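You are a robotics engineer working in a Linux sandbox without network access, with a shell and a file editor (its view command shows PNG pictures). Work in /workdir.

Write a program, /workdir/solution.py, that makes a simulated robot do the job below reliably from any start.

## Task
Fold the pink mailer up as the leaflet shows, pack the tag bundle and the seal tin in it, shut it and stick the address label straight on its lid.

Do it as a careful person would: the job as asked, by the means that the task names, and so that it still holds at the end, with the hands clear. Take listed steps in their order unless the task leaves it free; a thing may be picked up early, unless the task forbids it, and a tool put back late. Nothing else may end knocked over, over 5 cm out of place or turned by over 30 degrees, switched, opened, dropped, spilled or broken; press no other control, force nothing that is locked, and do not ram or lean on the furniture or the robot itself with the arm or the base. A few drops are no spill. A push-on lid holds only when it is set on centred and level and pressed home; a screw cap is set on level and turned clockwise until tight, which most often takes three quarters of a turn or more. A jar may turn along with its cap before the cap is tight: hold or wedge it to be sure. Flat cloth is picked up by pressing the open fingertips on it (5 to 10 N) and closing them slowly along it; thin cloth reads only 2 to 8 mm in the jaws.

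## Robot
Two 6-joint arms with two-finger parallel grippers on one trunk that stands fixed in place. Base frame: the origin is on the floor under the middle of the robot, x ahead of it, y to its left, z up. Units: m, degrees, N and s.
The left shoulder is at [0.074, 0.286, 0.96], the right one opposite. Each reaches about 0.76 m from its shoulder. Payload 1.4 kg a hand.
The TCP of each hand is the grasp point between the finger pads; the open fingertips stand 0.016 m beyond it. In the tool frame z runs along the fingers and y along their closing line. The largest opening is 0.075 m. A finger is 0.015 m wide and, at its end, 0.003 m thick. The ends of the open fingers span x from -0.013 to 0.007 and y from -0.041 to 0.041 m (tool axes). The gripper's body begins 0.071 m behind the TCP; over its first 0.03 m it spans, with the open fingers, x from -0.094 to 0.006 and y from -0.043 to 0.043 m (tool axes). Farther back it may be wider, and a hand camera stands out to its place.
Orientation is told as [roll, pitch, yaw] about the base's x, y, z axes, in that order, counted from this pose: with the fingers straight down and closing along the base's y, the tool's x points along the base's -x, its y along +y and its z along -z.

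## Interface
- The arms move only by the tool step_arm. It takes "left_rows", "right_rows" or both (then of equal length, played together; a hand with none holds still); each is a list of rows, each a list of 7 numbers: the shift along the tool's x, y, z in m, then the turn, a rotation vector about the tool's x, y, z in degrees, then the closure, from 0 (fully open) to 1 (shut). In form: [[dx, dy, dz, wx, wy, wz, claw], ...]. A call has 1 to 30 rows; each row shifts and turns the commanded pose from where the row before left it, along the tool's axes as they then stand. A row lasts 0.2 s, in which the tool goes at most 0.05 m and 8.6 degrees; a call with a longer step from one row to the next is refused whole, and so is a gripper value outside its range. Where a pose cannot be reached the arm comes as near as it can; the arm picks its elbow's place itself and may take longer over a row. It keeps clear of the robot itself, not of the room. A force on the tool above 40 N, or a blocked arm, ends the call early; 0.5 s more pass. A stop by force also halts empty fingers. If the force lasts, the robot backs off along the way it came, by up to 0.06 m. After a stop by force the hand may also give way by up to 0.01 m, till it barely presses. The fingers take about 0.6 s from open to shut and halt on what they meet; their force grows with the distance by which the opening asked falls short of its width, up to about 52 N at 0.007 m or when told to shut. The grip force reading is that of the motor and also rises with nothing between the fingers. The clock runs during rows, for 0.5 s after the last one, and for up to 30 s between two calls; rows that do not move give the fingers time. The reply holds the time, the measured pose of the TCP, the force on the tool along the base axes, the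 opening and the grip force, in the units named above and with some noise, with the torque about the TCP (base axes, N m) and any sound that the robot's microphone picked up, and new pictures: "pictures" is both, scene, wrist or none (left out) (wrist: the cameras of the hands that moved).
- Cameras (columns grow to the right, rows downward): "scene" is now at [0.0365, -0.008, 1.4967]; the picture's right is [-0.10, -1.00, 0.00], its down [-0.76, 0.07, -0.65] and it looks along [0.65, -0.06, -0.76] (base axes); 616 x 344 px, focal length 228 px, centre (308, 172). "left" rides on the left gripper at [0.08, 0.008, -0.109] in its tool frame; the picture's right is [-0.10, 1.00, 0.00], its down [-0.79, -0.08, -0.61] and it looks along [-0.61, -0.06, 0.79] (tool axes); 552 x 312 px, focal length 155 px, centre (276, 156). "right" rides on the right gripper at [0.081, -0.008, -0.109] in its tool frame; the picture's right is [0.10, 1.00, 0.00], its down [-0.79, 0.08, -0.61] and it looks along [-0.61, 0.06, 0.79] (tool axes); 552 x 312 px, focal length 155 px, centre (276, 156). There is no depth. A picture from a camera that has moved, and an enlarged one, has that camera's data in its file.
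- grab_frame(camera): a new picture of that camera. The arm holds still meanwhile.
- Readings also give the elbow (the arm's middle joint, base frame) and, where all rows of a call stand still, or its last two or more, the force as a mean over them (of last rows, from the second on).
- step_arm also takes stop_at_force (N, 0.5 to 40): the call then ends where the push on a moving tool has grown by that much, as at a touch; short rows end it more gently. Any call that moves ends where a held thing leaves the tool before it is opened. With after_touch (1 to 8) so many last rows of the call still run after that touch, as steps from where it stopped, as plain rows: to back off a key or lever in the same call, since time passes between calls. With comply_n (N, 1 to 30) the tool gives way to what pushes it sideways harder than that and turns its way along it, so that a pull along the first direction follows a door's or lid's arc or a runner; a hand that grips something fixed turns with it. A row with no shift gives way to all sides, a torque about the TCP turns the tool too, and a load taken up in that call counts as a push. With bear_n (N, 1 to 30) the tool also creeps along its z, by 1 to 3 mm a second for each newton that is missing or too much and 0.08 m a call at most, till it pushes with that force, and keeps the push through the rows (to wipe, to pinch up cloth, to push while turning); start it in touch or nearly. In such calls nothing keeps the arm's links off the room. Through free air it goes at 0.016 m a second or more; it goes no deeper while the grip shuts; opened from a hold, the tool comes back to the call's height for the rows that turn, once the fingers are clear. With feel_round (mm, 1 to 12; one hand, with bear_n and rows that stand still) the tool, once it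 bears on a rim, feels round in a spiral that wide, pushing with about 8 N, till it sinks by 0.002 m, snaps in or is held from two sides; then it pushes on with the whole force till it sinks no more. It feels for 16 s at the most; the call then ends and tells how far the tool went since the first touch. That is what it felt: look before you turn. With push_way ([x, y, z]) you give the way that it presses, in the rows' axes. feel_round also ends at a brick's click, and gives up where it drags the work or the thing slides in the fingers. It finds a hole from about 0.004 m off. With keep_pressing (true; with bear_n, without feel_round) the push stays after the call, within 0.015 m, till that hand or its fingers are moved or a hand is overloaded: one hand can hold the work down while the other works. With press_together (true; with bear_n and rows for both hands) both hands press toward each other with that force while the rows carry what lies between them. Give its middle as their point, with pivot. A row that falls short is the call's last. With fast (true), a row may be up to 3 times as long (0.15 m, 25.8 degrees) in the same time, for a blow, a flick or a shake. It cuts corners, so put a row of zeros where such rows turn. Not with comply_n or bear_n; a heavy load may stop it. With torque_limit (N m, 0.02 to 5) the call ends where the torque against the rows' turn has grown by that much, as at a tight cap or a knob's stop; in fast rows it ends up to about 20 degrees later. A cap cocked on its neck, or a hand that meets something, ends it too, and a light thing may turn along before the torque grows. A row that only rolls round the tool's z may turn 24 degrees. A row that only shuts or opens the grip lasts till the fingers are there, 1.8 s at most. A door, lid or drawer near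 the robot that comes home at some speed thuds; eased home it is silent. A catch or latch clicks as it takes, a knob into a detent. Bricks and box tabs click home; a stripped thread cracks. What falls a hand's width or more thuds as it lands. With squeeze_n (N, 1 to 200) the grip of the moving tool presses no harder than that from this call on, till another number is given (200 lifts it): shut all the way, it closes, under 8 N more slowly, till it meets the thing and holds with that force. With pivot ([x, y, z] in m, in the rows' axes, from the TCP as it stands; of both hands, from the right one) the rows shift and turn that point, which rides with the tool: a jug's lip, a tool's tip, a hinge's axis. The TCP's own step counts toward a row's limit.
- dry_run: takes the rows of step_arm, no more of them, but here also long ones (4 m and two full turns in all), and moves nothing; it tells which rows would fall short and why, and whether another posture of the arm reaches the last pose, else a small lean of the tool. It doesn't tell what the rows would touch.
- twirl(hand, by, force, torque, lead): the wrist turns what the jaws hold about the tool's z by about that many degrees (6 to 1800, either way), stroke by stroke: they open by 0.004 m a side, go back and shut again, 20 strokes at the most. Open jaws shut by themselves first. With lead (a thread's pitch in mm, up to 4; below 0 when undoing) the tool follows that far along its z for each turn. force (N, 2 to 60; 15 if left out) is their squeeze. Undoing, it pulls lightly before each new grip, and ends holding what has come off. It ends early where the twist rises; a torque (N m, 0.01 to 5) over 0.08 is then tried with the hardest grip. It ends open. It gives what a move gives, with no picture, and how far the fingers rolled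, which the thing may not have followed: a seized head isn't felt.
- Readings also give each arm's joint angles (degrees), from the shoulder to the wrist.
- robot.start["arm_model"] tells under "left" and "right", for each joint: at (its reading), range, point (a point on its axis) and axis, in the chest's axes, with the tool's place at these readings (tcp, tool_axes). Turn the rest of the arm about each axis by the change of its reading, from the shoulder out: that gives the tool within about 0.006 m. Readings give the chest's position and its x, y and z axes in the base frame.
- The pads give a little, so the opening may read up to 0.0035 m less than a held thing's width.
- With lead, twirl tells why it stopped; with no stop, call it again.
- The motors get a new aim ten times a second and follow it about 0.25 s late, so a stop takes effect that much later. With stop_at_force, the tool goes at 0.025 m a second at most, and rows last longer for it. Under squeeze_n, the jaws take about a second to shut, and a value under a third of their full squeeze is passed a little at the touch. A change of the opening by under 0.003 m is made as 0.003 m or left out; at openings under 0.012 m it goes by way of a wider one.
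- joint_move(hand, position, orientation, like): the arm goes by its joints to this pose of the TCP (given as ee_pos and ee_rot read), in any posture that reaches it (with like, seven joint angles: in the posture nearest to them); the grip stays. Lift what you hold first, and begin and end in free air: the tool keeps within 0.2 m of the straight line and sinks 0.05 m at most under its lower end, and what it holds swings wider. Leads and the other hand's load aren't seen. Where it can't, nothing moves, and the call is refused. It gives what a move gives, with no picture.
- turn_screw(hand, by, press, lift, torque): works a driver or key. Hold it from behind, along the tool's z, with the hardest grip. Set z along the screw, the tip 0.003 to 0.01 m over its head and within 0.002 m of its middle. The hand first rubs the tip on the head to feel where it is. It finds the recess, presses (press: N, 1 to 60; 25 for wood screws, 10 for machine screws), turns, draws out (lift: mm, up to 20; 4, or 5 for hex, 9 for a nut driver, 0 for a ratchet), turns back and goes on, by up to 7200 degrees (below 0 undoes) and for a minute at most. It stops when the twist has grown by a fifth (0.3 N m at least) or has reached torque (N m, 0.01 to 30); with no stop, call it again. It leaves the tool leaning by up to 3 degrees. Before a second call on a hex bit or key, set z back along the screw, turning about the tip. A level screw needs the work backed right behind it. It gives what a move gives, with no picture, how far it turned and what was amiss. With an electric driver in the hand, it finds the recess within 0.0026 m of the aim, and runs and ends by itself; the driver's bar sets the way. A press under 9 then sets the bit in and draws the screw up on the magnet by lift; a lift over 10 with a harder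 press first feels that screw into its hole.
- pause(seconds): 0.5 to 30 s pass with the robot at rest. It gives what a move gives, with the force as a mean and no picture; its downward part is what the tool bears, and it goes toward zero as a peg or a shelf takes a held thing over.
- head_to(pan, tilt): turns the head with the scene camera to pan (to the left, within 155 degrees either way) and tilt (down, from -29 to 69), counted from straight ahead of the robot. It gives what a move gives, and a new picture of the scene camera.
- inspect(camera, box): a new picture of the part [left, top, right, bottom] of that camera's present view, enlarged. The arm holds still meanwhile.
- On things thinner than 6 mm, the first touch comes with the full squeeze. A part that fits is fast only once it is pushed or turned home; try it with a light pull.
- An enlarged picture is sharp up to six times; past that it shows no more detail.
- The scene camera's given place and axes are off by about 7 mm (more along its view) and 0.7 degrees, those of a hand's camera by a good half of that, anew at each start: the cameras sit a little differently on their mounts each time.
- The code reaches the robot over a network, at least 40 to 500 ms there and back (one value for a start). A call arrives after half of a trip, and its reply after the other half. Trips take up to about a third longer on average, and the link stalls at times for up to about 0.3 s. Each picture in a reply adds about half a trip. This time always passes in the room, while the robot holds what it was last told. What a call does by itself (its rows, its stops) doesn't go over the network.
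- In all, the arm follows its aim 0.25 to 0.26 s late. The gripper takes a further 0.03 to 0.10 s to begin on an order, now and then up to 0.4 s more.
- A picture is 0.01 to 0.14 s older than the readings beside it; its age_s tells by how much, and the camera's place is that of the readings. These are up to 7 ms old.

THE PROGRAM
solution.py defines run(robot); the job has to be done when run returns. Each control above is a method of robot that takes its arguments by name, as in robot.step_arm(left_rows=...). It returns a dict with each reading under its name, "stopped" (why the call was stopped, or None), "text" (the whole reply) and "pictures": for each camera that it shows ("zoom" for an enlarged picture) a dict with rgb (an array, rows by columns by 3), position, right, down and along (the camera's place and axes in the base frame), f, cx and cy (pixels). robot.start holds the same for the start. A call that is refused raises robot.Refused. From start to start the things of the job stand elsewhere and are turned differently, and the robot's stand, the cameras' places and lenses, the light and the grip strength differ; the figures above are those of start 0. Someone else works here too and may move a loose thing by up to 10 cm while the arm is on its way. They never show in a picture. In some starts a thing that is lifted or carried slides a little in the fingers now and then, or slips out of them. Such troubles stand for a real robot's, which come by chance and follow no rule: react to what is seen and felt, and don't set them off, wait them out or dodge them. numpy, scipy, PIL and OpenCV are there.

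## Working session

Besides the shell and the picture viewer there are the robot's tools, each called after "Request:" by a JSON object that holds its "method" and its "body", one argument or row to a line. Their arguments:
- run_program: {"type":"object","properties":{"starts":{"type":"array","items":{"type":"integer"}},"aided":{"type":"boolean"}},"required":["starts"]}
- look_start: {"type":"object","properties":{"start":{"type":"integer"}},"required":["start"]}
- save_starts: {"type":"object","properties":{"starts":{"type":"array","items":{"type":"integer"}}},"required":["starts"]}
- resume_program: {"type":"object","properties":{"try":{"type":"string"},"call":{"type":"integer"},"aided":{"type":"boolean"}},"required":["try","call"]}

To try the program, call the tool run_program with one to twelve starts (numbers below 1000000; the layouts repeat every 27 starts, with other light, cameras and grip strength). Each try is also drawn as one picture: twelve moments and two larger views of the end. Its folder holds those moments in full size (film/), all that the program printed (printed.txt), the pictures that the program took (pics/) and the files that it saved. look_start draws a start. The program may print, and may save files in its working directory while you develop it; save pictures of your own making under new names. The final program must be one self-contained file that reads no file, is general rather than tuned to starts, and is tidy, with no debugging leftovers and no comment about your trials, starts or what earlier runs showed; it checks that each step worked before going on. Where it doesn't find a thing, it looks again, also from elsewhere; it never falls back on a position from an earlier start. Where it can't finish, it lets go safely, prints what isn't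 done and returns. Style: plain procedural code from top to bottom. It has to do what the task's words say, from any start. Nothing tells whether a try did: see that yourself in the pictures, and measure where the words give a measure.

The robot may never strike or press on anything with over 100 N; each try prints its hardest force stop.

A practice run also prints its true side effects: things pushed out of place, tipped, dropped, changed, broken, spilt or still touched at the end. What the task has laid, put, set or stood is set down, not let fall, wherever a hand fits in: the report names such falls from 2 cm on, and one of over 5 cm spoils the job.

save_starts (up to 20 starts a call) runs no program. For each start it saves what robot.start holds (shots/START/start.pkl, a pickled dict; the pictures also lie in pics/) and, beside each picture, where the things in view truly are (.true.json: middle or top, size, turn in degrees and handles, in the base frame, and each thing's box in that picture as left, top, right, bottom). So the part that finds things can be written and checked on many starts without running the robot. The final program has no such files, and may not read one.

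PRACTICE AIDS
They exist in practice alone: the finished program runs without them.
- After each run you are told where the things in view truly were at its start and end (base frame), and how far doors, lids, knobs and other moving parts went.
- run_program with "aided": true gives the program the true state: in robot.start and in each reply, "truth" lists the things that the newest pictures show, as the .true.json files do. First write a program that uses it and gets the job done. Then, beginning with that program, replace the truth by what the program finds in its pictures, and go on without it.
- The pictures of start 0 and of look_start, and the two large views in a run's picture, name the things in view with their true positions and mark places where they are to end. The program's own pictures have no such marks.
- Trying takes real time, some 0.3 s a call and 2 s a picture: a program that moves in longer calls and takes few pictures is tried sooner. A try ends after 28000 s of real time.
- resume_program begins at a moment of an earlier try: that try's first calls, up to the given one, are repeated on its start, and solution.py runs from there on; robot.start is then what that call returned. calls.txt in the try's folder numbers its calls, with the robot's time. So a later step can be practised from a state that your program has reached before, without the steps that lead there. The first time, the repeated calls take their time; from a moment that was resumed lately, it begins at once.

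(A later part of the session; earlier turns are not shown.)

```bash
cd /workdir; cat src/f_cal.py src/g_room.py
```

```text
#= Finding the arms' flaws
def hand_camera(view,flaws):
    """The camera of a view, placed as the flawed arm truly holds it."""
    hand,cam=view['hand'],view['cam']; tip,R=view['reading']; true_tip,true_R=tip_pose(hand,true_joints(hand,joints(hand,tip,R),flaws,view['sense']))
    return dict(cam,p=true_tip+true_R@((cam['p']-tip)@R+flaws[10:13]),R=true_R@rotation(flaws[13:])@R.T@cam['R'])
def flaws_from(views,box):
    """Both arms' flaws and the blank's true place, from the hand cameras' views of the blank."""
    centre=spot(box,'base',0,50); usual=np.r_[USUAL_FLAWS,USUAL_FLAWS,0,0,0]; spread=np.r_[FLAW_SPREAD,FLAW_SPREAD,0.008,0.008,0.8]; x=np.zeros(len(usual))
    def parts(x):
        values=usual+x*spread
        return dict(left=values[:16],right=values[16:32]),np.r_[values[32:34],0,0,0,values[34]]
    def errors(x,seen):
        flaws,drift=parts(x); found=[x]
        for view,cam,doubt in seen:
            cam,expected=shifted(cam,drift,centre),hand_camera(view,flaws[view['hand']]); R=cam['R']@expected['R'].T
            found.append(np.r_[cam['p']+R@(centre-expected['p'])-centre,rotation_vector(R)]/doubt)
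        return np.concatenate(found)
    for reaches in ((20,12,12,8,4,3),(8,5,3,3)):
        flaws,drift=parts(x); seen=[]
        for view in views:
            cam=shifted(hand_camera(view,flaws[view['hand']]),-drift,centre)
            if not x.any(): cam=dict(cam,p=cam['p']+box['p']-best_places(box,cam,0.05,[0])[0]['p'])
            change,quality=fit(lambda change:(box,shifted(cam,change,centre)),np.zeros(6),[0.015]*3+[4]*3,reaches)
            if quality['agreeing']>50: seen.append((view,shifted(cam,change,centre),np.hypot(quality['doubt']/2,[0.0012]*3+[0.3]*3)))
        x=least_squares(errors,x,args=(seen,),loss='cauchy',f_scale=3,max_nfev=12).x
    flaws,drift=parts(x); sound=np.abs(errors(x,seen)[len(x):]).reshape(-1,6).max(1)<5
    counts=[sum(ok for ok,(view,*_) in zip(sound,seen) if view['hand']==hand) for hand in HANDS]
    return flaws,dict(box,p=centre+turn(Z,drift[5])@(box['p']-centre)+drift[:3],R=turn(Z,drift[5])@box['R']),min(counts)
def viewpoints(hand,count):
    """Stances of widely differing joint angles from which the hand's camera sees the blank."""
    chance=np.random.default_rng(0); centre=spot(S['box'],'base',0,40); axes=STANCES[chance.integers(len(STANCES),size=6000)]
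    sight=axes@unit([-0.42,0,0.91]); tips=centre-sight*chance.uniform(0.22,0.32,(len(axes),1))-axes@[0.08,0,-0.125]+chance.normal(0,0.03,sight.shape)
    fine=(sight[:,2]<-0.72)&(tips[:,2]>DESK+0.07)&(reachable(hand,tips,axes)>10); tips,axes=tips[fine],axes[fine]
    fine=(headroom(hand,tips,axes,0)>0.05)&(gap(hand,tips,axes,0,around(hand))>0.05); tips,axes=tips[fine],axes[fine]
    if len(tips)<count: raise RuntimeError('the %s hand cannot look at the mailer'%hand)
    q=joints(hand,tips,axes)*[2,1.5,1,1,1,0.6]; chosen=[0]
    while len(chosen)<count: chosen.append(cdist(q,q[chosen]).min(1).argmax())
    return [(tips[k],axes[k],0) for k in sorted(chosen,key=lambda k:q[k,5])]
def hand_view(hand,centre=None,half=0.):
    """A picture of a hand's camera: all of it, or enlarged to what lies within half of centre."""
    view=dict(hand=hand,reading=reading(hand),sense=S[hand]['sense'])
    if centre is None: picture=S['robot'].grab_frame(camera=hand)['pictures'][hand]
    else: picture=enlarged(hand,lens_of(hand),centre,half)
    return dict(view,cam=prepared(camera(picture)))
def lens_of(hand):
    """The hand's camera as it is now placed, without a new picture."""
    cam,tip,R=S[hand]['lens']; now,axes=where(hand)
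    return dict(cam,p=now+axes@((cam['p']-tip)@R),R=axes@R.T@cam['R'])
def rest_head(box):
    """Find how the head camera truly sits, given where the blank truly lies."""
    S['head flaw']=(np.zeros(6),Z); cam=snapshot(*middle_of(box,S['head'])); centre=spot(box,'base',0,50)
    near=best_places(box,cam,0.06,[0])[0]; first=np.r_[box['p']-near['p'],0,0,0]
    change,quality=fit(lambda change:(box,shifted(cam,change,centre)),first,[0.03]*3+[2]*3,(12,12,8,5,3,3))
    S['head flaw']=(change,centre); log('head',change*[1e3,1e3,1e3,1,1,1],quality)
    return quality['share']>0.6
#= Finding the things on the desk
BOARD_TOP=DESK+0.009
GOODS_TOP=BOARD_TOP+0.017
FEEDER_TOP=BOARD_TOP+0.075
def rectangle(left,right,near,far): return np.array([(left,near),(right,near),(right,far),(left,far)])/1000
def disc(radius): return np.array([turn(Z,a)[:2,0] for a in range(0,360,15)])*radius/1000
def grid(centre,half,cell,z):
    steps=np.arange(-round(half/cell),round(half/cell)+1)*cell
    return np.dstack(np.broadcast_arrays(centre[0]+steps[:,None],centre[1]+steps,z))
def overhead(cam,image,points):
    """What an image of this camera shows at a grid of points."""
    uv=project(cam,points).astype('f4'); fine=np.linalg.norm(uv[len(uv)//2,1+len(uv)//2]-uv[len(uv)//2,len(uv)//2])
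    return cv2.remap(blur(image.astype('f4'),max(0.3,fine/2.5)),uv,None,cv2.INTER_LINEAR)
def stencil(outline,hole,yaw,cell,size):
    """A kernel that averages over an outline, without its hole."""
    mask=np.zeros((2*size+1,2*size+1),'u1')
    for corners,value in ((outline,255),(hole,0)):
        if corners is not None: cv2.fillPoly(mask,[np.round(((corners@turn(Z,yaw)[:2,:2].T/cell*(1-0.5*cell/np.abs(corners).max())+size)[:,::-1])*16).astype('i4')],value,cv2.LINE_AA,4)
    return (mask/mask.sum()).astype('f4')
def colours(cam):
    """Maps of the white, dark, teal and pink parts of a picture, whatever the light."""
    red,blue,light=tints(cam['rgb']); wood=cam['wood']>0.5
    warmth,usual=(np.percentile((red-blue)[wood],70),np.median(light[wood])) if wood.mean()>0.03 else (0.38,115)
    white=ramp(warmth-red+blue,0.2,0.34)*ramp(light/usual,0.8,1.25)
    flower=cam['pink']*ramp(blur(white,cam['f']*0.012),0.15,0.3)*(1-cv2.dilate(silhouette(frames(S['box']),cam),np.ones((9,9))))
    return dict(white=np.maximum(white,flower),dark=ramp(-light/usual,-0.85,-0.6),teal=ramp(-red,0.02,0.14)*ramp(-blue,-0.16,-0.08),pink=flower)
# Each thing's height, its symmetry, and its looks from above as (colour, weight, outline, hole).
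LOOKS={'label':(FEEDER_TOP,360,[('white',1,rectangle(-30,30,-42.5,42.5),None),('white',-0.6,rectangle(-38,38,-50,50),rectangle(-30,30,-42.5,42.5)),('dark',0.7,rectangle(-58,58,-16,98),rectangle(-32,32,-44,44))]),
'tag bundle':(GOODS_TOP,180,[('white',1.3,rectangle(-38,38,-21,21),None),('white',-1.3,rectangle(-46,46,-29,29),rectangle(-38,38,-21,21)),('pink',2,rectangle(-20,20,-10,10),None),('pink',-2,rectangle(-46,46,-29,29),rectangle(-38,38,-21,21))]),
'seal tin':(GOODS_TOP,1,[('teal',2.2,disc(21),None),('teal',-2.2,disc(32),disc(23))])}
def search(name,cam,centre,half,cell,yaws):
    height,_,layers=LOOKS[name]; size=int(max(np.linalg.norm(layer[2],axis=1).max() for layer in layers)/cell)+2; points=grid(centre,half+size*cell,cell,height)
    maps=colours(cam); views={colour:overhead(cam,maps[colour],points) for colour,*_ in layers}; points=points[size:-size,size:-size]; options=[]
    for yaw in yaws:
        score=sum(weight*cv2.matchTemplate(views[colour],stencil(outline,hole,yaw,cell,size),cv2.TM_CCORR) for colour,weight,outline,hole in layers)
        options.append((-score.max(),dict(p=points.reshape(-1,3)[score.argmax()],R=turn(Z,yaw),score=score.max())))
    return cheapest(options)[1]
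def locate(name,cam,centre,half):
    """The place near centre that looks most like this thing, with a score near 1 if it is there."""
    symmetry=LOOKS[name][1]; rough=search(name,cam,centre,half,0.003,range(0,symmetry,10))
    return search(name,cam,rough['p'],0.008,0.001,heading(rough['R'])+np.arange(-9,10,1.5)*(symmetry>1) if symmetry>1 else [0])
def placed(thing,points): return thing['p']+points@thing['R'].T
def block(xs,ys,zs): return np.array([(x,y,z) for x in xs for y in ys for z in zs],float)/1000
def feeder_balls(label):
    """The feeder, which stands under the label's inner end."""
    sides=np.linspace(-60,60,9); points=block(sides,sides+41,(0,-20,-40,-60))
    return thick(placed(label,points[(np.abs(points[:,0])>0.059)|(np.abs(points[:,1]-0.041)>0.059)|(points[:,2]==0)]),0.002)
def front_edge(cam):
    """The desk's front edge, as its inward normal and that normal's product with its points."""
    light=tints(cam['rgb'])[2]; top=cam['wood']*ramp(light/np.median(light[cam['wood']>0.5]),0.55,0.75)
    points=grid((0.45,0),0.45,0.002,DESK)[50:250,50::3]; wood,pink=overhead(cam,top,points),overhead(cam,cam['pink'],points); found=[]
    for j in range(wood.shape[1]):
        i=np.argmax(np.convolve(wood[:,j],np.ones(15)/15,'valid')>0.8)
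        if i>10 and pink[i-10:i+5,j].max()<0.3 and wood[i-10:i-4,j].max()<0.3: found.append(points[i+8,j]-X*0.002*(wood[i-6:i+9,j].sum()-0.5))
    if len(found)<12: raise RuntimeError('found no edge of the desk')
    found=np.array(found); pairs=np.random.default_rng(0).integers(len(found),size=(200,2))
    normals=[unit(np.cross(found[max(pair)]-found[min(pair)],Z)) for pair in pairs if pair[0]!=pair[1]]; starts=[found[a] for a,b in pairs if a!=b]
    on_line=max((np.abs((found-start)@normal)<0.003 for normal,start in zip(normals,starts)),key=np.sum)
    slope,at=np.polyfit(found[on_line,1],found[on_line,0],1); normal=unit([1,-slope,0])
    # A dark moulding carries the top on beyond the veneer.
    return normal,normal[0]*at-0.057
def inside_edge(points): return points@S['edge'][0]-S['edge'][1]
def map_desk(cam):
    """Note how much room each place on the desk has, and where things stand in the hands' way."""
    points=grid((0.4,0),0.7,0.005,DESK); label=S['label']; local=(points-label['p'])@label['R']
    bare=(overhead(cam,cam['wood'],points)>0.4)|(overhead(cam,cv2.dilate(silhouette(frames(S['box']),cam),np.ones((7,7))),points)>0.1)|(inside_edge(points)<0.2)
    board=(np.abs(local[...,0])<0.087)&(np.abs(local[...,1]+0.045)<0.162); clutter=cv2.morphologyEx((~bare).astype('u1'),cv2.MORPH_OPEN,np.ones((4,4)))>0
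    # The board's things hide the desk behind them, but nothing stands there.
    shade=np.zeros(cam['pink'].shape,'u1'); corners=placed(label,np.r_[block((-90,90),(-210,120),(-84,-55)),block((-65,65),(-45,105),[0])])
    cv2.fillConvexPoly(shade,cv2.convexHull(project(cam,corners).astype('i4')),1); clutter&=overhead(cam,cv2.dilate(shade,np.ones((5,5))),points)<0.1
    S['space']=distance_transform_edt(~(clutter|board))*0.005
    rim=points[(np.abs(distance_transform_edt(clutter)-3)<0.5)&(np.abs(points[...,1])<0.62)&(points[...,0]<0.82)]; rim=rim[np.unique(np.round(rim/0.035),axis=0,return_index=True)[1]]
    S['fixed']=np.concatenate([thick(rim+Z*z+X*0.2*z,0.02) for z in (0.02,0.07,0.12,0.17,0.22)])
    S['room']=np.r_[S['fixed'],thinned(feeder_balls(label))]
def space(places):
    """The distance to the nearest thing on the desk, from places given as x + iy."""
    return sample(S['space'],np.stack([places.imag+0.7,places.real+0.3],-1)/0.005)
def snapshot(centre=None,half=0.):
    """A picture of the head camera: all of it, or enlarged to what lies within half of centre."""
    if centre is None: picture=S['robot'].grab_frame(camera='scene')['pictures']['scene']
    else: picture=enlarged('scene',S['head'],centre,half)
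    cam=shifted(camera(picture),*S['head flaw'])
    return prepared(dict(cam,robot=robot_in(cam)))
def robot_in(cam):
    """A generous mask of where the arms and their mounting plate show in a picture."""
    mask=np.zeros(cam['rgb'].shape[:2],'u1'); cv2.fillConvexPoly(mask,project(cam,block((60,160),(-450,450),[865])[[0,1,3,2]]).astype('i4'),1)
    for hand in HANDS:
        balls=shape(hand,*where(hand),S[hand]['claw']); sizes=cam['f']*(balls[:,3]*1.4+0.016)/np.maximum((balls[:,:3]-cam['p'])@cam['R'][:,2],0.1)
        for (u,v),size in zip(np.clip(project(cam,balls[:,:3]),-9999,9999),sizes): cv2.circle(mask,(int(u),int(v)),int(size),1,-1)
    return mask
def enlarged(name,cam,centre,half):
    height,width=cam['rgb'].shape[:2]; tall=np.clip(cam['f']*half/((centre-cam['p'])@cam['R'][:,2]),height/12,height/2); size=np.array([tall*width/height,tall])
    middle=np.clip(project(cam,centre),size,[width,height]-size)
    return S['robot'].inspect(camera=name,box=[int(v) for v in (*(middle-size),*(middle+size))])['pictures']['zoom']
def middle_of(box,cam):
    """Where to point the head camera, and how widely, to see all of the mailer."""
    points=card(box)[:,:3]; uv=project(cam,points); low,high=uv.min(0),uv.max(0); depth=(box['p']-cam['p'])@cam['R'][:,2]
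    return cam['p']+depth*cam['R']@[*((low+high)/2-cam['centre'])/cam['f'],1],max((high-low)*[0.56,1])/2*depth/cam['f']+0.045
def find_mailer(box,cam):
    """Where on the desk a mailer in this state lies, from a wide picture."""
    points=grid((0.42,0.05),0.5,0.005,DESK); pink=cv2.morphologyEx((overhead(cam,cam['pink'],points)>0.5).astype('u1'),cv2.MORPH_OPEN,np.ones((5,5)))
    count,patches,sizes,_=cv2.connectedComponentsWithStats(pink)
    if count<2: raise RuntimeError('cannot see the mailer')
    centre=points[patches==1+sizes[1:,cv2.CC_STAT_AREA].argmax()].mean(0); box=dict(box,p=box['p']*Z+centre*[1,1,0])
    options=[refined(state,cam,[0.03,0.03,8,0.01]+[0.01]*len(CREASES),(6,4,3))[0] for state in best_places(box,cam,0.16,range(0,360,5))[:6]]
    return max(options,key=lambda state:likeness(state,cam))
```

```bash
cd /workdir; cat src/h_acts.py
```

```text
#= Looking, and trying until it is done
def look(*moved,others=(),tilt=0.01):
    """Fit the mailer to a new picture. The creases named may have any angle."""
    guess=S['box']; cam=snapshot(*middle_of(guess,S['head'])); box,quality=estimate([guess,*others],cam,moved,tilt)
    log_if(quality['share']<0.65,'poor look %.2f'%quality['share'],true_text(box))
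    if quality['share']<0.65 and all(map(is_parked,HANDS)):
        near=box if quality['share']>0.5 else find_mailer(guess,snapshot()); cam=snapshot(*middle_of(near,S['head'])); flat=level(near)
        others=[level(box)]+([] if S['locked'] else [tipped(flat,angle,back=angle) for angle in (15,30,45,60)])
        box,quality=max([(box,quality),estimate([near,*others],cam,moved,3)],key=lambda option:likeness(option[0],cam))
    S['box']=box if tilt>1 or tilt_of(box)>8 else level(box)
    log_look(cam,[guess,*others],moved,tilt,quality)
def is_parked(hand): return np.linalg.norm(S[hand]['goal'][0]-parked(hand)[0])<0.001
def let_go():
    """Take both hands off whatever they touch, and park them."""
    for hand in sorted(HANDS,key=lambda hand:S[hand]['grip'] is not None):
        if is_parked(hand): continue
        take_stock(hand)
        for _ in range(3):
            try:
                if S[hand]['grip'] or opening(hand)>0.003: go(hand,(None,None,closure(opening(hand)+0.018)),hold=3)
                S[hand]['grip']=None; tip,R=S[hand]['goal']; ways=[tip+0.05*unit(lift*Z-R[:,2]) for lift in (0,0.7,2)]
                go(hand,(cheapest([(trouble(hand,end,R,1,around(hand)),end) for end in ways])[1],R,None)); park(hand); break
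            except RuntimeError as snag: print(snag)
def insist(what,done,action,*arguments,moved=(),tries=4):
    """Act, step back and look, until it is done."""
    for _ in range(tries):
        if done(): return
        log('==',what)
        try: action(*arguments); park()
        except RuntimeError as snag: print('While trying to %s, %s.'%(what,snag)); log('SNAG',snag); let_go()
        look(*moved)
    if not done(): raise RuntimeError('could not '+what)
#= Holding the mailer
def fingertips(claw):
    half=CORNERS/[1,2,1]; apart=Y*(0.0015+0.0375*(1-claw))
    return np.r_[half+apart,half-apart]
def best_stance(hand,tips,axes,claw,things,extra=0):
    fine=reachable(hand,tips,axes)>2; tips,axes,extra=tips[fine],axes[fine],np.broadcast_to(extra,fine.shape)[fine]
    if not fine.any(): return np.inf,None
    cost=trouble(hand,tips,axes,claw,thinned(things),0.022)+shortfall(reachable(hand,tips-0.04*axes[:,:,2],axes),6)+extra+1+axes[:,2,2]; k=cost.argmin()
    return cost[k],(tips[k],axes[k],claw)
def plan_press(hand,points,things,tilts=(0,18,32,45)):
    """The shut fingertips set on one of these points."""
    axes=leanings(tilts,8); lowest=(CORNERS@axes[:,2].T).min(0)[:,None]*Z
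    return cheapest([best_stance(hand,point-lowest,axes,1,things,rank/5) for rank,point in enumerate(points)])
def plan_hold(hand,spots,things):
    """The fingertips set on the flat card; wide apart if there is room, so that it cannot turn."""
    box=S['box']; axes=np.array([turn(Z,a)@turn(Y,lean)@DOWN for a in range(0,360,15) for lean in range(-45,46,15)])
    lowest=(fingertips(0.3)@axes[:,2].T).min(0)[:,None]*Z; span=np.abs(axes[:,:,1]@box['R'])*26; points=[spot(box,'base',x,y,0.75) for x,y in spots]
    cost,shut=plan_press(hand,points,things)
    return cheapest([(cost+6,shut)]+[best_stance(hand,points[k]-lowest,axes,0.3,things,k/5+99*((abs(y)+span[:,1]>48)|(abs(x)+span[:,0]>198))) for k,(x,y) in enumerate(spots)])
def hover(hand,stance,height=0.008):
    above=(stance[0]+height*Z,*stance[1:3]); travel(hand,drawn_back(above,0.035)); go(hand,above); settle(hand,2)
def hold(hand,stance,force=15,height=0.008):
    hover(hand,stance,height); go(hand,[(*stance,-Z*force*k/3) for k in range(4)],step=0.008)
    log_lag(hand,'hold')
def plan_prop(hand,xs,angle,things):
    """Open jaws with one fingertip on the base and the other against the back wall."""
    box=dict(S['box'],back=angle); normal=frames(box)['back'][0][:,2]; line=STANCES[:,:,1]@box['R']; line*=np.sign(line[:,2:]); options=[]
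    fine=(line[:,2]>0.34)&(line[:,2]<0.6)&(line[:,1]>0.6); axes,line=STANCES[fine],line[fine]@box['R'].T; backward=box['R'][:,1]
    for rank,x in enumerate(xs):
        tips=spot(box,'base',x,0,0.75)-(fingertips(0)@axes[:,2].T).min(0)[:,None]*Z
        tips+=((spot(box,'back',0,56,0.75)-tips)@normal-(normal@axes@fingertips(0).T).min(1))[:,None]*backward/(backward@normal)
        beyond=np.abs((tips+0.039*line-box['p'])@box['R'][:,0])>0.072
        room=np.minimum(gap(hand,tips,axes,0,card(box,branch('lid'))),gap(hand,tips-line*0.0375*0.45,axes,0.45,card(S['box'],branch('back')))+0.004)
        options.append(best_stance(hand,tips,axes,0,things,rank/5+99*beyond+shortfall(room,0.012)))
    return cheapest(options)
def narrowed(stance,claw):
    """A stance of open jaws, closed so that the lower finger stays where it is."""
    tip,R=stance[:2]
    return tip-R[:,1]*np.sign(R[2,1])*0.0375*claw,R,claw
def gripping(box,grip,claw=1):
    """The stance of a grip, which is a panel's name and the jaws' place and axes on that panel."""
    R,p=frames(box)[grip[0]]
    return p+R@grip[1],R@grip[2],claw
def grip_at(box,name,stance):
    R,p=frames(box)[name]
    return name,(stance[0]-p)@R,R.T@stance[1]
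def wall_grip(x,lean,roll): return 'front',np.array([x/1000,-0.088,0]),turn(X,90)@turn(Y,lean)@turn(Z,roll)@DOWN
def entry_of(box,grip,**angles):
    """Open jaws before and astride a panel, set as if its crease had this angle."""
    stance=gripping(box,grip)[0],gripping(dict(box,**angles),grip)[1],0.45
    return [drawn_back(stance,0.05),stance]
def wall_entry(grip): return entry_of(S['box'],grip,front=max(S['box']['front'],70))
def plan_grip(hand,xs,states,things,leans=(15,25,35,45)):
    """A grip on the front wall that can follow the mailer through these states."""
    near=np.r_[raised(card(S['box'],all_but('front'))),S['room']]; things=thinned(things); options=[]
    for rank,x in enumerate(xs):
        for lean,roll in [(lean,roll) for lean in leans for roll in (0,180)]:
            grip=wall_grip(x,-SIDE[hand]*lean,roll); cost=3*worst(hand,wall_entry(grip),near,0.018)+worst(hand,[gripping(state,grip) for state in states],things,0.022)
            options.append((cost+rank/5+abs(lean)/60,grip))
    return cheapest(options)
def take(hand,grip,entry):
    travel(hand,entry[0]); go(hand,entry[1]); settle(hand)
    S[hand]['grip']=grip; go(hand,(None,None,1),hold=2); log('grip',hand,grip[0],grip[1],'opening',opening(hand))
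    if opening(hand)<S.get('card',0)*0.4-0.0001: raise RuntimeError('the jaws missed the '+grip[0])
def grip_wall(hand,grip): take(hand,grip,wall_entry(grip))
def carry(hand,states,force=0,hold=1):
    """Take the gripped mailer through these states, bearing down with force."""
    go(hand,[(*gripping(state,S[hand]['grip']),-force*Z) for state in states],step=0.012,swing=4,hold=hold); S['box']=dict(states[-1])
def release(hand):
    go(hand,(None,None,1)); go(hand,(None,None,0.3),hold=2); S[hand]['grip']=None; back_off(hand,0.055)
#= Bending a crease with a fingertip
def springs_back_to(angle): return max(0,0.6*(angle-12))
def crease_moment(name,rest,angle):
    """About the moment in N m that bends a crease from rest to this angle."""
    return np.ptp(PANELS[name]['outline']@PANELS[name]['axis'])*np.clip((angle-rest)/(12+rest/1.5),0,1)
def standoff(point,axes,normal,balls):
    """How far from a panel the fingertip is when it touches, and how much sooner the wedge does."""
    faces=WEDGE[:,:3]@np.swapaxes(axes,-1,-2); rate=(faces@normal+1e-9)[...,None]; crossing=(WEDGE[:,3:]-faces@(balls[:,:3]-point).T)/rate
    leave=np.where(rate>0,crossing,np.inf).min(-2); hit=leave>np.where(rate<0,crossing,-np.inf).max(-2); own=(normal@axes@CORNERS.T).max(-1)
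    return own+CARD/2,np.maximum(0,np.where(hit,leave,0).max(-1)-own)
def off_panel(tip,normal): return np.maximum(tip-0.012*normal,[-1,-1,DESK+0.008])
def smoothest(hand,stations):
    """One stance from each station, so that the sum of costs and joint travel is least."""
    angles=[joints(hand,tips,axes)*[1,1,1,1,1,0.7] for tips,axes,*_ in stations]; total=stations[0][2]; links_back=[]
    for before,after,station in zip(angles,angles[1:],stations[1:]):
        step=total+cdist(after,before,'sqeuclidean')/30**2; links_back.append(step.argmin(1)); total=step.min(1)+station[2]
    picks=[total.argmin()]
    for link in links_back[::-1]: picks.insert(0,link[picks[0]])
    return total.min(),picks
def plan_push(hand,spots,states,moments,leave_at,side=1,things=NOTHING):
    """A fingertip's way that pushes one of the spots through these states of the mailer."""
    still=[n for n in NAMES if np.allclose(card(states[0],[n]),card(states[-1],[n]))]; moving=[card(state,all_but(*still)) for state in states]
    things=thinned(np.r_[raised(card(states[0],still)),S['room'],things]); options=[]
    for rank,(name,x,y) in enumerate(spots):
        stations=[]
        for k,(state,own) in enumerate(zip(states,moving)):
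            point,normal=spot(state,name,x,y),side*frames(state)[name][0][:,2]; axes=STANCES[reachable(hand,point,STANCES)>1]
            if not len(axes): break
            near,sooner=standoff(point,axes,normal,own); tips=point-normal*(near+sooner)[:,None]
            cost=trouble(hand,tips,axes,1,things)+shortfall(gap(hand,tips,axes,1,own,False),0.02)+(sooner/0.007)**2+shortfall(tips[:,2]-DESK,0.006)+1-axes[:,:,2]@unit([0.3,-0.4*SIDE[hand],-1])
            if k in (0,leave_at): cost+=trouble(hand,off_panel(tips,normal)-0.045*axes[:,:,2],axes,1,np.r_[things,own],0.012)
            stations.append((tips,axes,cost,normal,point))
        else:
            cost,picks=smoothest(hand,stations); options.append((cost/len(states)+rank/8,[(s[0][i],s[1][i],*s[3:]) for s,i in zip(stations,picks)]))
    cost,line=cheapest(options)
    if line is None: raise RuntimeError('the %s hand cannot reach the %s'%(hand,spots[0][0]))
    lever=np.linalg.norm(line[1][3]-line[0][3])/np.linalg.norm(line[1][2]-line[0][2]); way=[(tip,R,1,normal*moment/lever) for (tip,R,normal,_),moment in zip(line,moments)]
    def away(tip,R,normal,_): return [drawn_back((off_panel(tip,normal),R,1),far) for far in (0,0.045)]
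    easing=[(*way[k][:3],way[k][3]*max(0,k-leave_at-1)/(len(way)-leave_at)/2) for k in range(len(way)-2,leave_at-1,-1)]
    return cost,dict(enter=away(*line[0])[::-1],way=way,leave=easing+away(*line[leave_at]),swept=raised(np.concatenate(moving)))
def plan_fold(hand,box,name,spots,top,things=NOTHING):
    angles=np.linspace(box[name],top,max(3,int((top-box[name])/18)+2)); leave_at=max(0,np.sum(angles<springs_back_to(top)-5)-1)
    return plan_push(hand,spots,[dict(box,**{name:a}) for a in angles],[crease_moment(name,box[name],a) for a in angles],leave_at,1,things)
def taken_by(hand,plan): return np.r_[sweep(hand,plan['way']+plan['leave']),plan['swept'],S['room']]
def enter(hand,plan):
    travel(hand,plan['enter'][0]); go(hand,plan['enter'][1]); settle(hand)
def lean_in(hand,most=4):
    """Push harder, by at most so many newtons, while the fingertip stays behind its aim."""
    push=S[hand]['push']; give=np.radians(np.sum((unit(push)@jacobian(hand,S[hand]['q']))**2/STIFFNESS)); more=0
    for _ in range(3):
        behind=lag(hand)@unit(push)
        if behind<0.002 or more>=most: break
        more=min(most,more+behind/give); go(hand,(None,None,None,push+more*unit(push)),hold=1)
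def bend(hand,plan):
    go(hand,plan['way'],step=0.012,hold=1); lean_in(hand); wait(5); log_lag(hand,'bend'); log_peek(); go(hand,plan['leave'],step=0.015)
def follow(hand,way,most):
    """Go through the stances two at a time, pushing toward where the fingertip should be."""
    more=np.zeros(3)
    for k in range(0,len(way),2):
        go(hand,[(*stance[:3],stance[3]+more) for stance in way[k:k+2]],step=0.01); J=jacobian(hand,S[hand]['q'])
        more=more+0.7*np.linalg.solve(np.radians(J/STIFFNESS@J.T)+0.002*np.eye(3),lag(hand)); more*=min(1,most/np.linalg.norm(more))
```

```bash
cd /workdir; cat src/i_fold.py
```

```text
#= Getting ready
def survey():
    """Find the feeder, the desk's edge and the free room."""
    cam=S['head']=snapshot(); rough=locate('label',cam,(0.55,-0.2),0.3)
    S['label']=locate('label',snapshot(rough['p'],0.13),rough['p'],0.02); S['edge']=front_edge(cam); map_desk(cam)
    log_survey(cam)
    if S['label']['score']<0.9: raise RuntimeError('cannot see the label')
def get_ready():
    """Clear the view, find the mailer, and learn the flaws of arms and cameras on it."""
    S['box']=dict(lying_at(0.45,0.1,-90),**dict.fromkeys(CREASES,0)); S['head flaw']=(np.zeros(6),Z); park()
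    S['reply']=S['robot'].head_to(pan=0,tilt=58); S['head']=snapshot(); S['box']=find_mailer(S['box'],S['head']); survey()
    for _ in range(3):
        rest_head(S['box']); before=S['box']; views=[]
        for hand in HANDS:
            for stance in viewpoints(hand,10): travel(hand,stance,0.05); wait(0.5); views.append(hand_view(hand))
            park(hand)
        look()
        if np.linalg.norm(S['box']['p']-before['p'])>0.004: continue
        flaws,S['box'],count=flaws_from(views,before); log_flaws(views,before,flaws,count)
        if count>=6 and rest_head(S['box']): break
    else: raise RuntimeError('could not measure the arms against the mailer')
    for hand in HANDS: S[hand]['flaws']=flaws[hand]
    survey(); look()
#= Sliding the flat blank
def planar(points): return points[...,0]+1j*points[...,1]
def shoves():
    """Pushes on the blank's rim, each with the pole that it turns the blank about, and how far."""
    solid=planar(np.concatenate(list(POINTS.values()))); point,outward=planar(BORDER),planar(OUTWARD)
    free=np.abs((point+0.016*outward)[:,None]-solid).min(1)>0.0148; centre=solid.mean(); radius=np.abs(solid-centre).mean()
    choices=np.broadcast_arrays(point[free][1::3,None,None],outward[free][1::3,None,None],np.radians([-16,0,16])[:,None],np.array([0.007,0.014,0.026,0.045,0.07,0.1]))
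    point,outward,slant,length=(a.ravel() for a in choices); force=-outward*np.exp(1j*slant)
    spin=(np.conj(point-centre)*force).imag/radius**2+1e-6; pole=centre+1j*force/spin
    return point,outward,pole,np.sign(spin)*length/np.abs(point-pole)
def misplacement(place,facing,goal,rim):
    """How far the blank is from its goal, about 1 being near enough, and how tight it lies."""
    tight=np.maximum(0,0.025-space(place[...,None]+facing[...,None]*rim)).max(-1); off=(place-goal[0])/goal[1]
    return np.sqrt((off.imag/0.008)**2+(off.real/0.025)**2+(np.angle(facing/goal[1])/0.07)**2)+tight*200,tight
def edge_station():
    """Where the blank's front wall juts over the desk's edge and its sides lie free."""
    inward=planar(S['edge'][0]); places=inward*(S['edge'][1]+0.068+1j*np.arange(0.11,0.26,0.01))
    tight=np.maximum(0,0.035-space(places[:,None]-1j*inward*planar(BORDER))).max(1)
    return places[np.argmin(tight*5+np.abs(places.imag-0.13))],-1j*inward
def off_station():
    box=S['box']
    return misplacement(planar(box['p']),planar(box['R'][:,0]),edge_station(),planar(BORDER))
def nudge():
    """Push the blank once by its rim, looking two pushes ahead."""
    box=S['box']; place,facing=planar(box['p']),planar(box['R'][:,0]); goal=edge_station(); now,tight=off_station()
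    point,outward,pole,angle=shoves(); rim=np.unique(point)[::2]; spin=np.exp(1j*angle); shift=pole*(1-spin)
    places,facings=place+facing*shift,facing*spin; after,tighter=misplacement(places,facings,goal,rim)
    first=np.argsort(after+1000*np.maximum(0,tighter-max(tight,0.01)))[:200]; onward=places[first,None]+facings[first,None]*shift,facings[first,None]*spin
    second=np.argsort(misplacement(*onward,goal,rim[:1])[0],1)[:,:40]; later=misplacement(*(np.take_along_axis(a,second,1) for a in onward),goal,rim)[0].min(1)
    axes=leanings((0,22,42),6); lowest=(CORNERS@axes[:,2].T).min(0)[:,None]*Z; room=thinned(S['room']); options=[]
    for i,cost in sorted(zip(first,np.minimum(after[first],0.75*later+0.25*after[first]+0.3)),key=lambda pair:pair[1]):
        if cost>cheapest(options)[0]: break
        line=place+facing*np.r_[point[i]+0.014*outward[i],pole[i]+(point[i]+0.004*outward[i]-pole[i])*np.exp(1j*angle[i]*np.linspace(0,1,5))]
        tips=np.c_[line.real,line.imag,np.full(6,DESK)]
        if space(line).min()<0.012 or inside_edge(tips).min()<0.012: continue
        for hand in HANDS:
            costs=np.max([trouble(hand,tip-lowest,axes,1,room) for tip in (tips[0],tips[0]+0.04*Z,tips[-1])],0)/2+1-axes[:,2,2]**2; k=costs.argmin()
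            if costs[k]<4: options.append((cost+costs[k],(hand,i,tips-lowest[k],axes[k])))
    hand,i,tips,R=affordable(cheapest(options),'push the blank',np.inf if options else 0)
    log('nudge',hand,'now %.1f'%now,np.round(point[i]*1000),'to',np.round(places[i]*1000),np.degrees(np.angle(facings[i])).round())
    travel(hand,(tips[0]+0.04*Z,R,1)); go(hand,(tips[0]+0.006*Z,R,1)); settle(hand)
    way=[(b,R,1,1.5*unit(b-a)-2*Z) for a,b in zip(tips,tips[1:])]; go(hand,[(tips[0],R,1,-Z),(tips[0],R,1,-2*Z)],step=0.012); follow(hand,way[:1]+way+way[-1:]*4,4)
    log_lag(hand,'nudge')
    end=tips[-1]-0.006*unit(tips[-1]-tips[-2]); box.update(lying_at(places[i].real,places[i].imag,np.degrees(np.angle(facings[i]))))
    go(hand,[(end,R,1,-Z),(end+0.04*Z,R,1)])
#= Raising the back and the front wall
def over_edge(flat,tilt): return tipped(flat,-tilt,-inside_edge(flat['p']))
def see_tilted(flat):
    """Where the blank that is tilted over the desk's edge would lie if it were level, and its tilt."""
    cam=snapshot(*middle_of(flat,S['head'])); rough=max(range(0,36,2),key=lambda tilt:likeness(over_edge(flat,tilt),cam))
    def make(x): return over_edge(slid(flat,*x[:3]),x[3]),cam
    fits=[fit(make,[0,0,0,rough+more],[0.01,0.01,4,8],(16,12,8,5,3))[0] for more in (-4,0,4)]; x=max(fits,key=lambda x:likeness(*make(x)))
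    log('tilted',x*[1e3,1e3,1,1]); log_picture(cam,'seesaw',make(x)[0])
    return slid(flat,*x[:3]),x[3]
def seesaw(flat,stance):
    """Press the jutting front wall down, on an arc round the desk's edge, until the lid has risen."""
    lever=-inside_edge(stance[0]); angle=16; hover('right',stance,0.006); go('right',stance,step=0.003)
    for _ in range(4):
        inward,down=direction(angle)*[-lever,lever]+[lever,0]
        go('right',(stance[0]+(inward+0.15*down)*S['edge'][0]-down*Z,stance[1],1,-1.5*Z),step=0.003,hold=2); flat,tilt=see_tilted(flat)
        log_lag('right','seesaw')
        if tilt>=17: return flat,tilt
        angle+=min(8,21-tilt)
    raise RuntimeError('the blank did not tilt over the edge')
def wing_grip(slant): return 'left wing',np.array([-0.098,0.182,0]),turn(Z,slant)@turn(Y,-90)@turn(Z,90)@DOWN
def wing_states(flat,tilt,goal,bend,top):
    """The blank held by its wing: drawn from the edge to its goal, and with its back wall raised."""
    flat=dict(flat,**{'left wing':bend}); goal=dict(flat,p=goal['p'],R=goal['R']); path=[on_the_way(flat,goal,share) for share in (0,0.3,0.6,1)]
    drawn=[tipped(state,-angle,-min(0.113,inside_edge(state['p']))) for state,angle in zip(path,np.linspace(tilt,13,4))]
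    return drawn,[dict(goal,back=angle) for angle in np.linspace(20,top,4)]
def on_the_way(a,b,share): return dict(b,**dict(zip('pR',between((a['p'],a['R']),(b['p'],b['R']),share))))
def plan_wing(flat,tilt):
    room=thinned(S['room']); options=[]
    for goal in (home(),station(0.39,0.13,-90)):
        for slant,bend,top in [(slant,bend,top) for slant in (0,8,16,26) for bend in (20,26,33) for top in (75,65,55)]:
            grip=wing_grip(slant); drawn,arc=wing_states(flat,tilt,goal,bend,top); entry=entry_of(over_edge(flat,tilt),grip,**{'left wing':bend})
            cost=worst('left',entry+[gripping(state,grip) for state in drawn+arc],room)+bend/15+(75-top)/8
            options.append((cost,(grip,entry,drawn,arc)))
    return cheapest(options)
def lift_lid():
    """Tilt the blank over the desk's edge, pinch a wing, draw it back and lift the lid by that."""
    insist("slide the blank to the desk's edge",lambda:off_station()[0]<1.3,nudge,tries=14)
    flat=S['box']; entry=affordable(plan_wing(flat,20),'pinch the wing')[1]
    things=np.r_[sweep('left',entry),raised(card(over_edge(flat,21))),S['room']]; points=[spot(flat,'base',x,y,0.75) for y in (-103,-96,-90) for x in (20,50,-30)]
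    pressing=affordable(plan_press('right',[p for p in points if inside_edge(p)<-0.016] or points,things,(0,18,32,40,48,55)),'tilt the blank',40)
    flat,tilt=seesaw(flat,pressing); grip,entry,drawn,arc=affordable(plan_wing(flat,tilt),'pinch the wing'); S['box']=over_edge(flat,tilt)
    take('left',grip,entry); log_peek(); go('right',(pressing[0]+0.008*Z,pressing[1],1),step=0.004); back_off('right'); park('right')
    carry('left',drawn+arc[:1]); look(others=[flat],tilt=3); seen=level(S['box'])
    if S['box']['back']-tilt_of(S['box'])<8: raise RuntimeError('the wing slipped out')
    S['card']=opening('left')
    arc=[dict(state,p=seen['p'],R=seen['R']) for state in arc]; grip=S['left']['grip']=grip_at(arc[0],'left wing',S['left']['goal'])
    things=np.concatenate([sweep('left',[gripping(state,grip) for state in arc]),S['room']]+[raised(card(state)) for state in arc])
    hold('right',affordable(plan_hold('right',[(50,-15),(70,-25),(110,-15)],things),'hold the blank'),height=0.015)
    carry('left',arc[1:],hold=20); log_peek(); carry('left',[dict(arc[0],back=springs_back_to(arc[-1]['back'])+4)]); release('left'); back_off('right')
def bend_back(top):
    """Hold the blank down and push its back wall over to this angle."""
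    box=S['box']; spots=[('back',-70,102),('lid',-60,135),('lid',-70,165)]
    plan=plan_fold('left',box,'back',spots,top)[1]; holding=affordable(plan_hold('right',[(60,-25),(110,-15),(130,0),(150,0),(170,0)],np.r_[taken_by('left',plan),raised(card(box))]),'hold the mailer')
    plan=affordable(plan_fold('left',box,'back',spots,top,sweep('right',[holding])),'bend the back wall over')
    hold('right',holding); enter('left',plan); bend('left',plan); box['back']=min(83,springs_back_to(top)); back_off('right')
def station(x,y,yaw,ideal_reach=0.12):
    """The mailer at a place near (x, y) that leaves it on the desk and clear of other things."""
    states=[dict(S['box'],**lying_at(max(x+dx,S['edge'][1]+0.07),y+dy,yaw)) for dx in (0,-0.015,-0.03) for dy in np.arange(-0.02,ideal_reach,0.01)]
    def cost(state):
        balls=card(state); low=balls[balls[:,2]<BOARD_TOP+0.005]
        return max(0,0.03-space(planar(low)).min(),0.02-(cdist(balls[:,:3],S['room'][:,:3])-S['room'][:,3]).min())*5+np.hypot(*(state['p'][:2]-[x,y]))
    return min(states,key=cost)
def home(): return station(0.39,0.13,-80)
def tip_onto_lid():
    flat=S['box']; top=flat['back']-8; states=[flat]+[tipped(flat,tilt,back=top) for tilt in np.linspace(0,top,5)[1:]]
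    plan=affordable(plan_push('left',[('lid',x,y) for y in (190,160) for x in (-40,0)],states,[0,0.03,0.03,0.03,0.25],4,-1),'tip the mailer')
    enter('left',plan); go('left',plan['way']+plan['leave'],step=0.015); S['box']=states[-1]; park()
    look('back',others=[flat]+[tipped(flat,top+more,back=top+more) for more in (-8,8)],tilt=5)
def raise_front():
    """Tip the mailer onto its lid, pinch the front wall, and keep that upright while setting it down."""
    if tilt_of(S['box'])<20: tip_onto_lid()
    now=S['box']; flat=level(now); options=[]
    if tilt_of(now)<20: S['box']=flat; raise RuntimeError('the mailer did not stay tipped')
    S['box']=flat; goal=home(); S['box']=now
    _,y,z=(spot(now,'front',0,-113.3)-flat['p'])@flat['R']*1000; tilt=np.arcsin(np.clip((z-57)/112,0,1))
    def over(box,grip,y,z,claw): return spot(box,'base',grip[0],y,z),box['R']@turn(Y,grip[1])@turn(Z,grip[2])@DOWN,claw
    path=[on_the_way(flat,goal,share) for share in (0.2,0.6,0.9,1)]
    for grip in [(x,lean,roll) for x in (45,-45) for lean in (0,15,30,45) for roll in (0,180)]:
        way=[over(flat,grip,y+13,z+25,0.3),over(flat,grip,y+13,z-28,0.3),over(flat,grip,y+13,z-28,1)]
        way+=[over(box,grip,56-112*np.cos(t),112*np.sin(t)+29,1) for box,t in zip(path,np.linspace(tilt,0,4))]+[over(goal,grip,-56,29,0.3),over(goal,grip,-62,85,0.3)]
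        options.append((worst('right',way,around('right'))+grip[1]/60+(grip[0]<0)/2,(grip,way)))
    grip,way=affordable(cheapest(options),'pinch the front wall')
    travel('right',way[0]); go('right',way[1]); settle('right'); S['right']['grip']=grip; go('right',way[2],hold=2); log('opening',opening('right')); log_peek()
    go('right',way[3:7],step=0.012,hold=20); log_peek(); go('right',way[7],hold=2); S['right']['grip']=None; go('right',way[8]); S['box']=dict(goal,front=48)
#= The ears
def fold_back_ear(hand):
    box=S['box']; s=-SIDE[hand]; name=hand+' back ear'; other=OTHER[hand]; held=dict(box,back=86); spots=[(name,s*120,75)]
    things=np.r_[taken_by(hand,plan_fold(hand,held,name,spots,135)[1]),raised(card(held,all_but('back',*branch('lid'))))]
    prop=affordable(plan_prop(other,[-s*10,-s*30,-s*50],86,things),'prop the back wall')
    plan=affordable(plan_fold(hand,held,name,spots,135,sweep(other,[prop])),'fold the '+name)
    hold(other,narrowed(prop,0.45),14); go(other,[(*narrowed(prop,claw),-14*Z) for claw in np.linspace(0.45,0,5)[1:]]); S['box']=held
    enter(hand,plan); bend(hand,plan); held[name]=80; park(hand)
    go(other,(*narrowed(prop,0.45),-5*Z)); back_off(other); held['back']=box['back']
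def fold_front_ear(hand):
    box=S['box']; s=-SIDE[hand]; name=hand+' front ear'; other=OTHER[hand]; held=dict(box,front=80); spots=[(name,s*120,-85)]
    things=np.r_[taken_by(hand,plan_fold(hand,held,name,spots,128)[1]),raised(card(box,branch('back')))]
    grip=affordable(plan_grip(other,[s*20,-s*25,-s*40],[held,dict(box,front=90)],things),'hold the front wall')
    plan=affordable(plan_fold(hand,held,name,spots,128,sweep(other,[gripping(held,grip)])),'fold the '+name)
    grip_wall(other,grip); carry(other,[held],12); enter(hand,plan); bend(hand,plan); S['box'][name]=80; park(hand)
    release(other); S['box']['front']=max(box['front'],55)
#= The side walls
def direction(angle): return np.array([np.cos(np.radians(angle)),np.sin(np.radians(angle))])
def straddle(box,s,upper,lean,width,push,y=-5):
    """Jaws across side s, given by the upper or inner fingertip's (x, z) and their width in mm."""
    middle=upper+direction(-lean)*width/2
    return spot(box,'base',s*middle[0],y,middle[1]),box['R']@turn(Y,s*lean)@turn(X,22)@turn(Z,90)@DOWN,closure(width/1000),box['R']@[s*push[0],0,push[1]]
def raising(box,s,k):
    """The k-th of seven stances that lift a side from underneath."""
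    angle,out,width=((14,38,0),(26,38,0),(40,38,0),(52,36,0),(64,30,30),(77,24,45),(90,20,45))[k]; normal=direction(angle+90)
    return straddle(box,s,[85.8,0]+direction(angle)*(63+out)-normal*3,55,width,normal*1.9,np.interp(angle,[14,52],[-30,-5]))
def rolling(box,s):
    """One finger stays outside the wall while the other rolls the lining over the ears."""
    way=[]
    for angle in (115,140,165,190):
        normal=direction(angle+90); way.append(straddle(box,s,[85.8,58.7]+direction(angle)*24-normal,55,45,np.minimum(normal*6,[-2,9])))
    return way
def locking(box,s):
    """Crease the rim, take the lining down inside, and pinch and rock it until its tabs click."""
    stations=[(53,53,20,(-2,-14)),(35,36,34,(0,-5)),(15,31,44,(0,-2)),(-4,28,48,(0,-1)),(-4,14,49,(0,0)),(-4,0,50,(0,0)),(3,7,50,(0,0)),(8,7,50,(0,0)),(8,0,50,(0,-2)),(0,0,50,(0,-2))]; way=[]
    for lean,ajar,depth,push in stations:
        upper=[80.4,59]-depth*direction(90-ajar); way.append(straddle(box,s,upper,lean,max(5,(87-upper[0])/direction(lean)[0])+8*(lean>50),push))
    return way
def lifted(box):
    """The mailer held up for a finger to get under a side: only its front, while it is limp."""
    return dict(box,p=box['p']+0.04*Z) if S['locked'] else tipped(box,22,front=68)
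def side_ways(hand,start,end):
    """The mailer's states and the hand's stances, from under the side to half way up."""
    s=-SIDE[hand]; states=[on_the_way(start,end,share) for share in (0,0.1,0.4,0.7,1)]
    way=[raising(state,s,k) for k,state in enumerate(states)]; tip,R=way[0][:2]
    return states,[(tip+start['R']@[s*x,0,z],R,1) for x,z in ((0.032,0.03),(0.032,-0.012),(0,-0.012),(0,0))],way
def side_parts(hand): return [hand+part for part in (' wall',' rim',' lining',' front ear',' back ear')]
def side_station(hand):
    """Where to lift the mailer for a finger to get under a side, and where to close that side."""
    s=-SIDE[hand]; room=thinned(S['room']); options=[]
    for y,yaw in [(y,yaw) for y in (0.15,0.17,0.2,0.23) for yaw in (-90,-82,-98)]:
        end=dict(station(0.385,y,yaw),front=90); cost=worst(hand,[raising(end,s,k) for k in (3,5,6)]+rolling(end,s)+locking(end,s),room)+abs(yaw+90)/20+abs(y-0.15)*20
        for aside,up in [(aside,up) for aside in (0,0.04,0.08) for up in (0,0.04,0.08)[:3 if S['locked'] else 1]]:
            start=dict(end,p=end['p']+[0,-SIDE[hand]*aside,up]); _,entry,way=side_ways(hand,start,end)
            options.append((cost+worst(hand,entry+way,room)+10*(aside+up),(start,end)))
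    return affordable(cheapest(options),'close the %s side'%hand)
def raise_side(hand,start,end):
    """Lift the gripped mailer, get a finger under its side and bend that up while setting it down."""
    s=-SIDE[hand]; other=OTHER[hand]; box=S['box']; states,entry,way=side_ways(hand,start,end)
    if S['locked']: carry(other,[dict(box,p=box['p']+0.02*Z),lifted(start)])
    else: carry(other,[dict(box,front=80),dict(start,front=80),tipped(start,12,front=68),lifted(start)])
    log_peek(); travel(hand,entry[0]); go(hand,entry[1:],step=0.012); carry(other,states[:1],0 if S['locked'] else 6)
    move({hand:way,other:[(*gripping(state,S[other]['grip']),-6*Z*(state['p'][2]<DESK+0.002)) for state in states]},step=0.012); carry(other,[end],14)
    follow(hand,[raising(end,s,5),raising(end,s,6)],3); go(hand,[raising(end,s,k)[:3] for k in (5,4,3,2)]); S['box'][hand+' wall']=50; back_off(hand)
def push_upright(hand):
    box=S['box']; states=[dict(box,back=angle) for angle in np.linspace(box['back']-5,98,3)]
    plan=affordable(plan_push(hand,[('lid',-SIDE[hand]*65,y) for y in (200,150)],states,[0,0.04,0.1],0,things=around(hand)),'push the back wall upright')
    enter(hand,plan); go(hand,plan['way'],step=0.012,hold=15); log_peek(); go(hand,plan['leave']); box['back']=85
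def meeting(box,hand):
    """The way from outside a half raised side to where its lining lies over the ears."""
    s=-SIDE[hand]
    if box[hand+' rim']+box[hand+' lining']>40: way=[straddle(box,s,np.array([x,26])-70*direction(-55),55,70,(push,0)) for x,push in ((135,0),(105,-1),(88,-2))]+rolling(box,s)[2:]
    else: way=[raising(box,s,k) for k in range(int(np.clip(box[hand+' wall']/13-1.7,0,4)),7)]+rolling(box,s)
    return [drawn_back(way[0],0.05),way[0][:3]],way[1:]
def lock_side(hand):
    """Roll the lining over the ears and rock it until its tabs click into the base."""
    box=S['box']; entry,way=meeting(box,hand); travel(hand,entry[0]); go(hand,entry[1]); settle(hand); follow(hand,way,3); log_peek()
    way=locking(box,-SIDE[hand]); S['heard']=''
    go(hand,way[0],step=0.008,hold=12); log_peek(); go(hand,way[1:4],step=0.008,hold=1); log_peek(); go(hand,way[4:6],step=0.002,hold=3)
    for _ in range(2):
        go(hand,way[6:8],hold=2); go(hand,way[8],hold=3); go(hand,way[9],hold=2)
        if 'click' in S['heard']: break
    log('heard',S['heard']); log_peek(); go(hand,(None,None,0.65),hold=3); back_off(hand,0.07); box.update(dict.fromkeys(side_parts(hand),90))
    if 'click' in S['heard']: box.update(front=89,back=88); S['locked']|={'front','back',*side_parts(hand)}
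    else: box.update(zip(side_parts(hand),(50,42,60,80,80)))
def close_side(hand):
    s=-SIDE[hand]; other=OTHER[hand]; wall=hand+' wall'; start,end=side_station(hand); states=side_ways(hand,start,end)[0]
    things=np.r_[sweep(hand,[raising(end,s,4)]+rolling(end,s)+locking(end,s)),S['room']]
    grip_wall(other,affordable(plan_grip(other,[-s*20,-s*30,-s*40],[lifted(start)]+states,things),'hold the front wall'))
    if S['box'][wall]<25: raise_side(hand,start,end)
    else: carry(other,[dict(S['box'],front=85),dict(end,front=85),end]); carry(other,[end],14)
    park(hand); look(wall)
    if S['box'][wall]<25: raise RuntimeError('the side slipped off the finger')
    if S['box']['back']<82: push_upright(hand)
    lock_side(hand); park(hand); release(other)
    if not S['locked']: S['box']['front']=52
def fold_up():
    def bent(name,least): return lambda:S['box'][name]>least
    step('ready',get_ready)
    step('back',insist,'lift the lid',bent('back',17),lift_lid,moved=['back'])
    step('half',insist,'raise the back wall',bent('back',42),bend_back,108,moved=['back'])
    step('front',insist,'raise the front wall',bent('front',30),raise_front,moved=['front','back'])
    step('over',insist,'stand the back wall up',bent('back',76),bend_back,152,moved=['back'])
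    for hand in ('right','left'): step('b'+hand,insist,'fold the %s back ear'%hand,bent(hand+' back ear',58),fold_back_ear,hand,moved=[hand+' back ear'])
    for hand in ('right','left'): step('f'+hand,insist,'fold the %s front ear'%hand,bent(hand+' front ear',58),fold_front_ear,hand,moved=['front',hand+' front ear'])
    for hand in HANDS: step('s'+hand,insist,'close the %s side'%hand,lambda:hand+' wall' in S['locked'],close_side,hand,moved=side_parts(hand)[:3])
```

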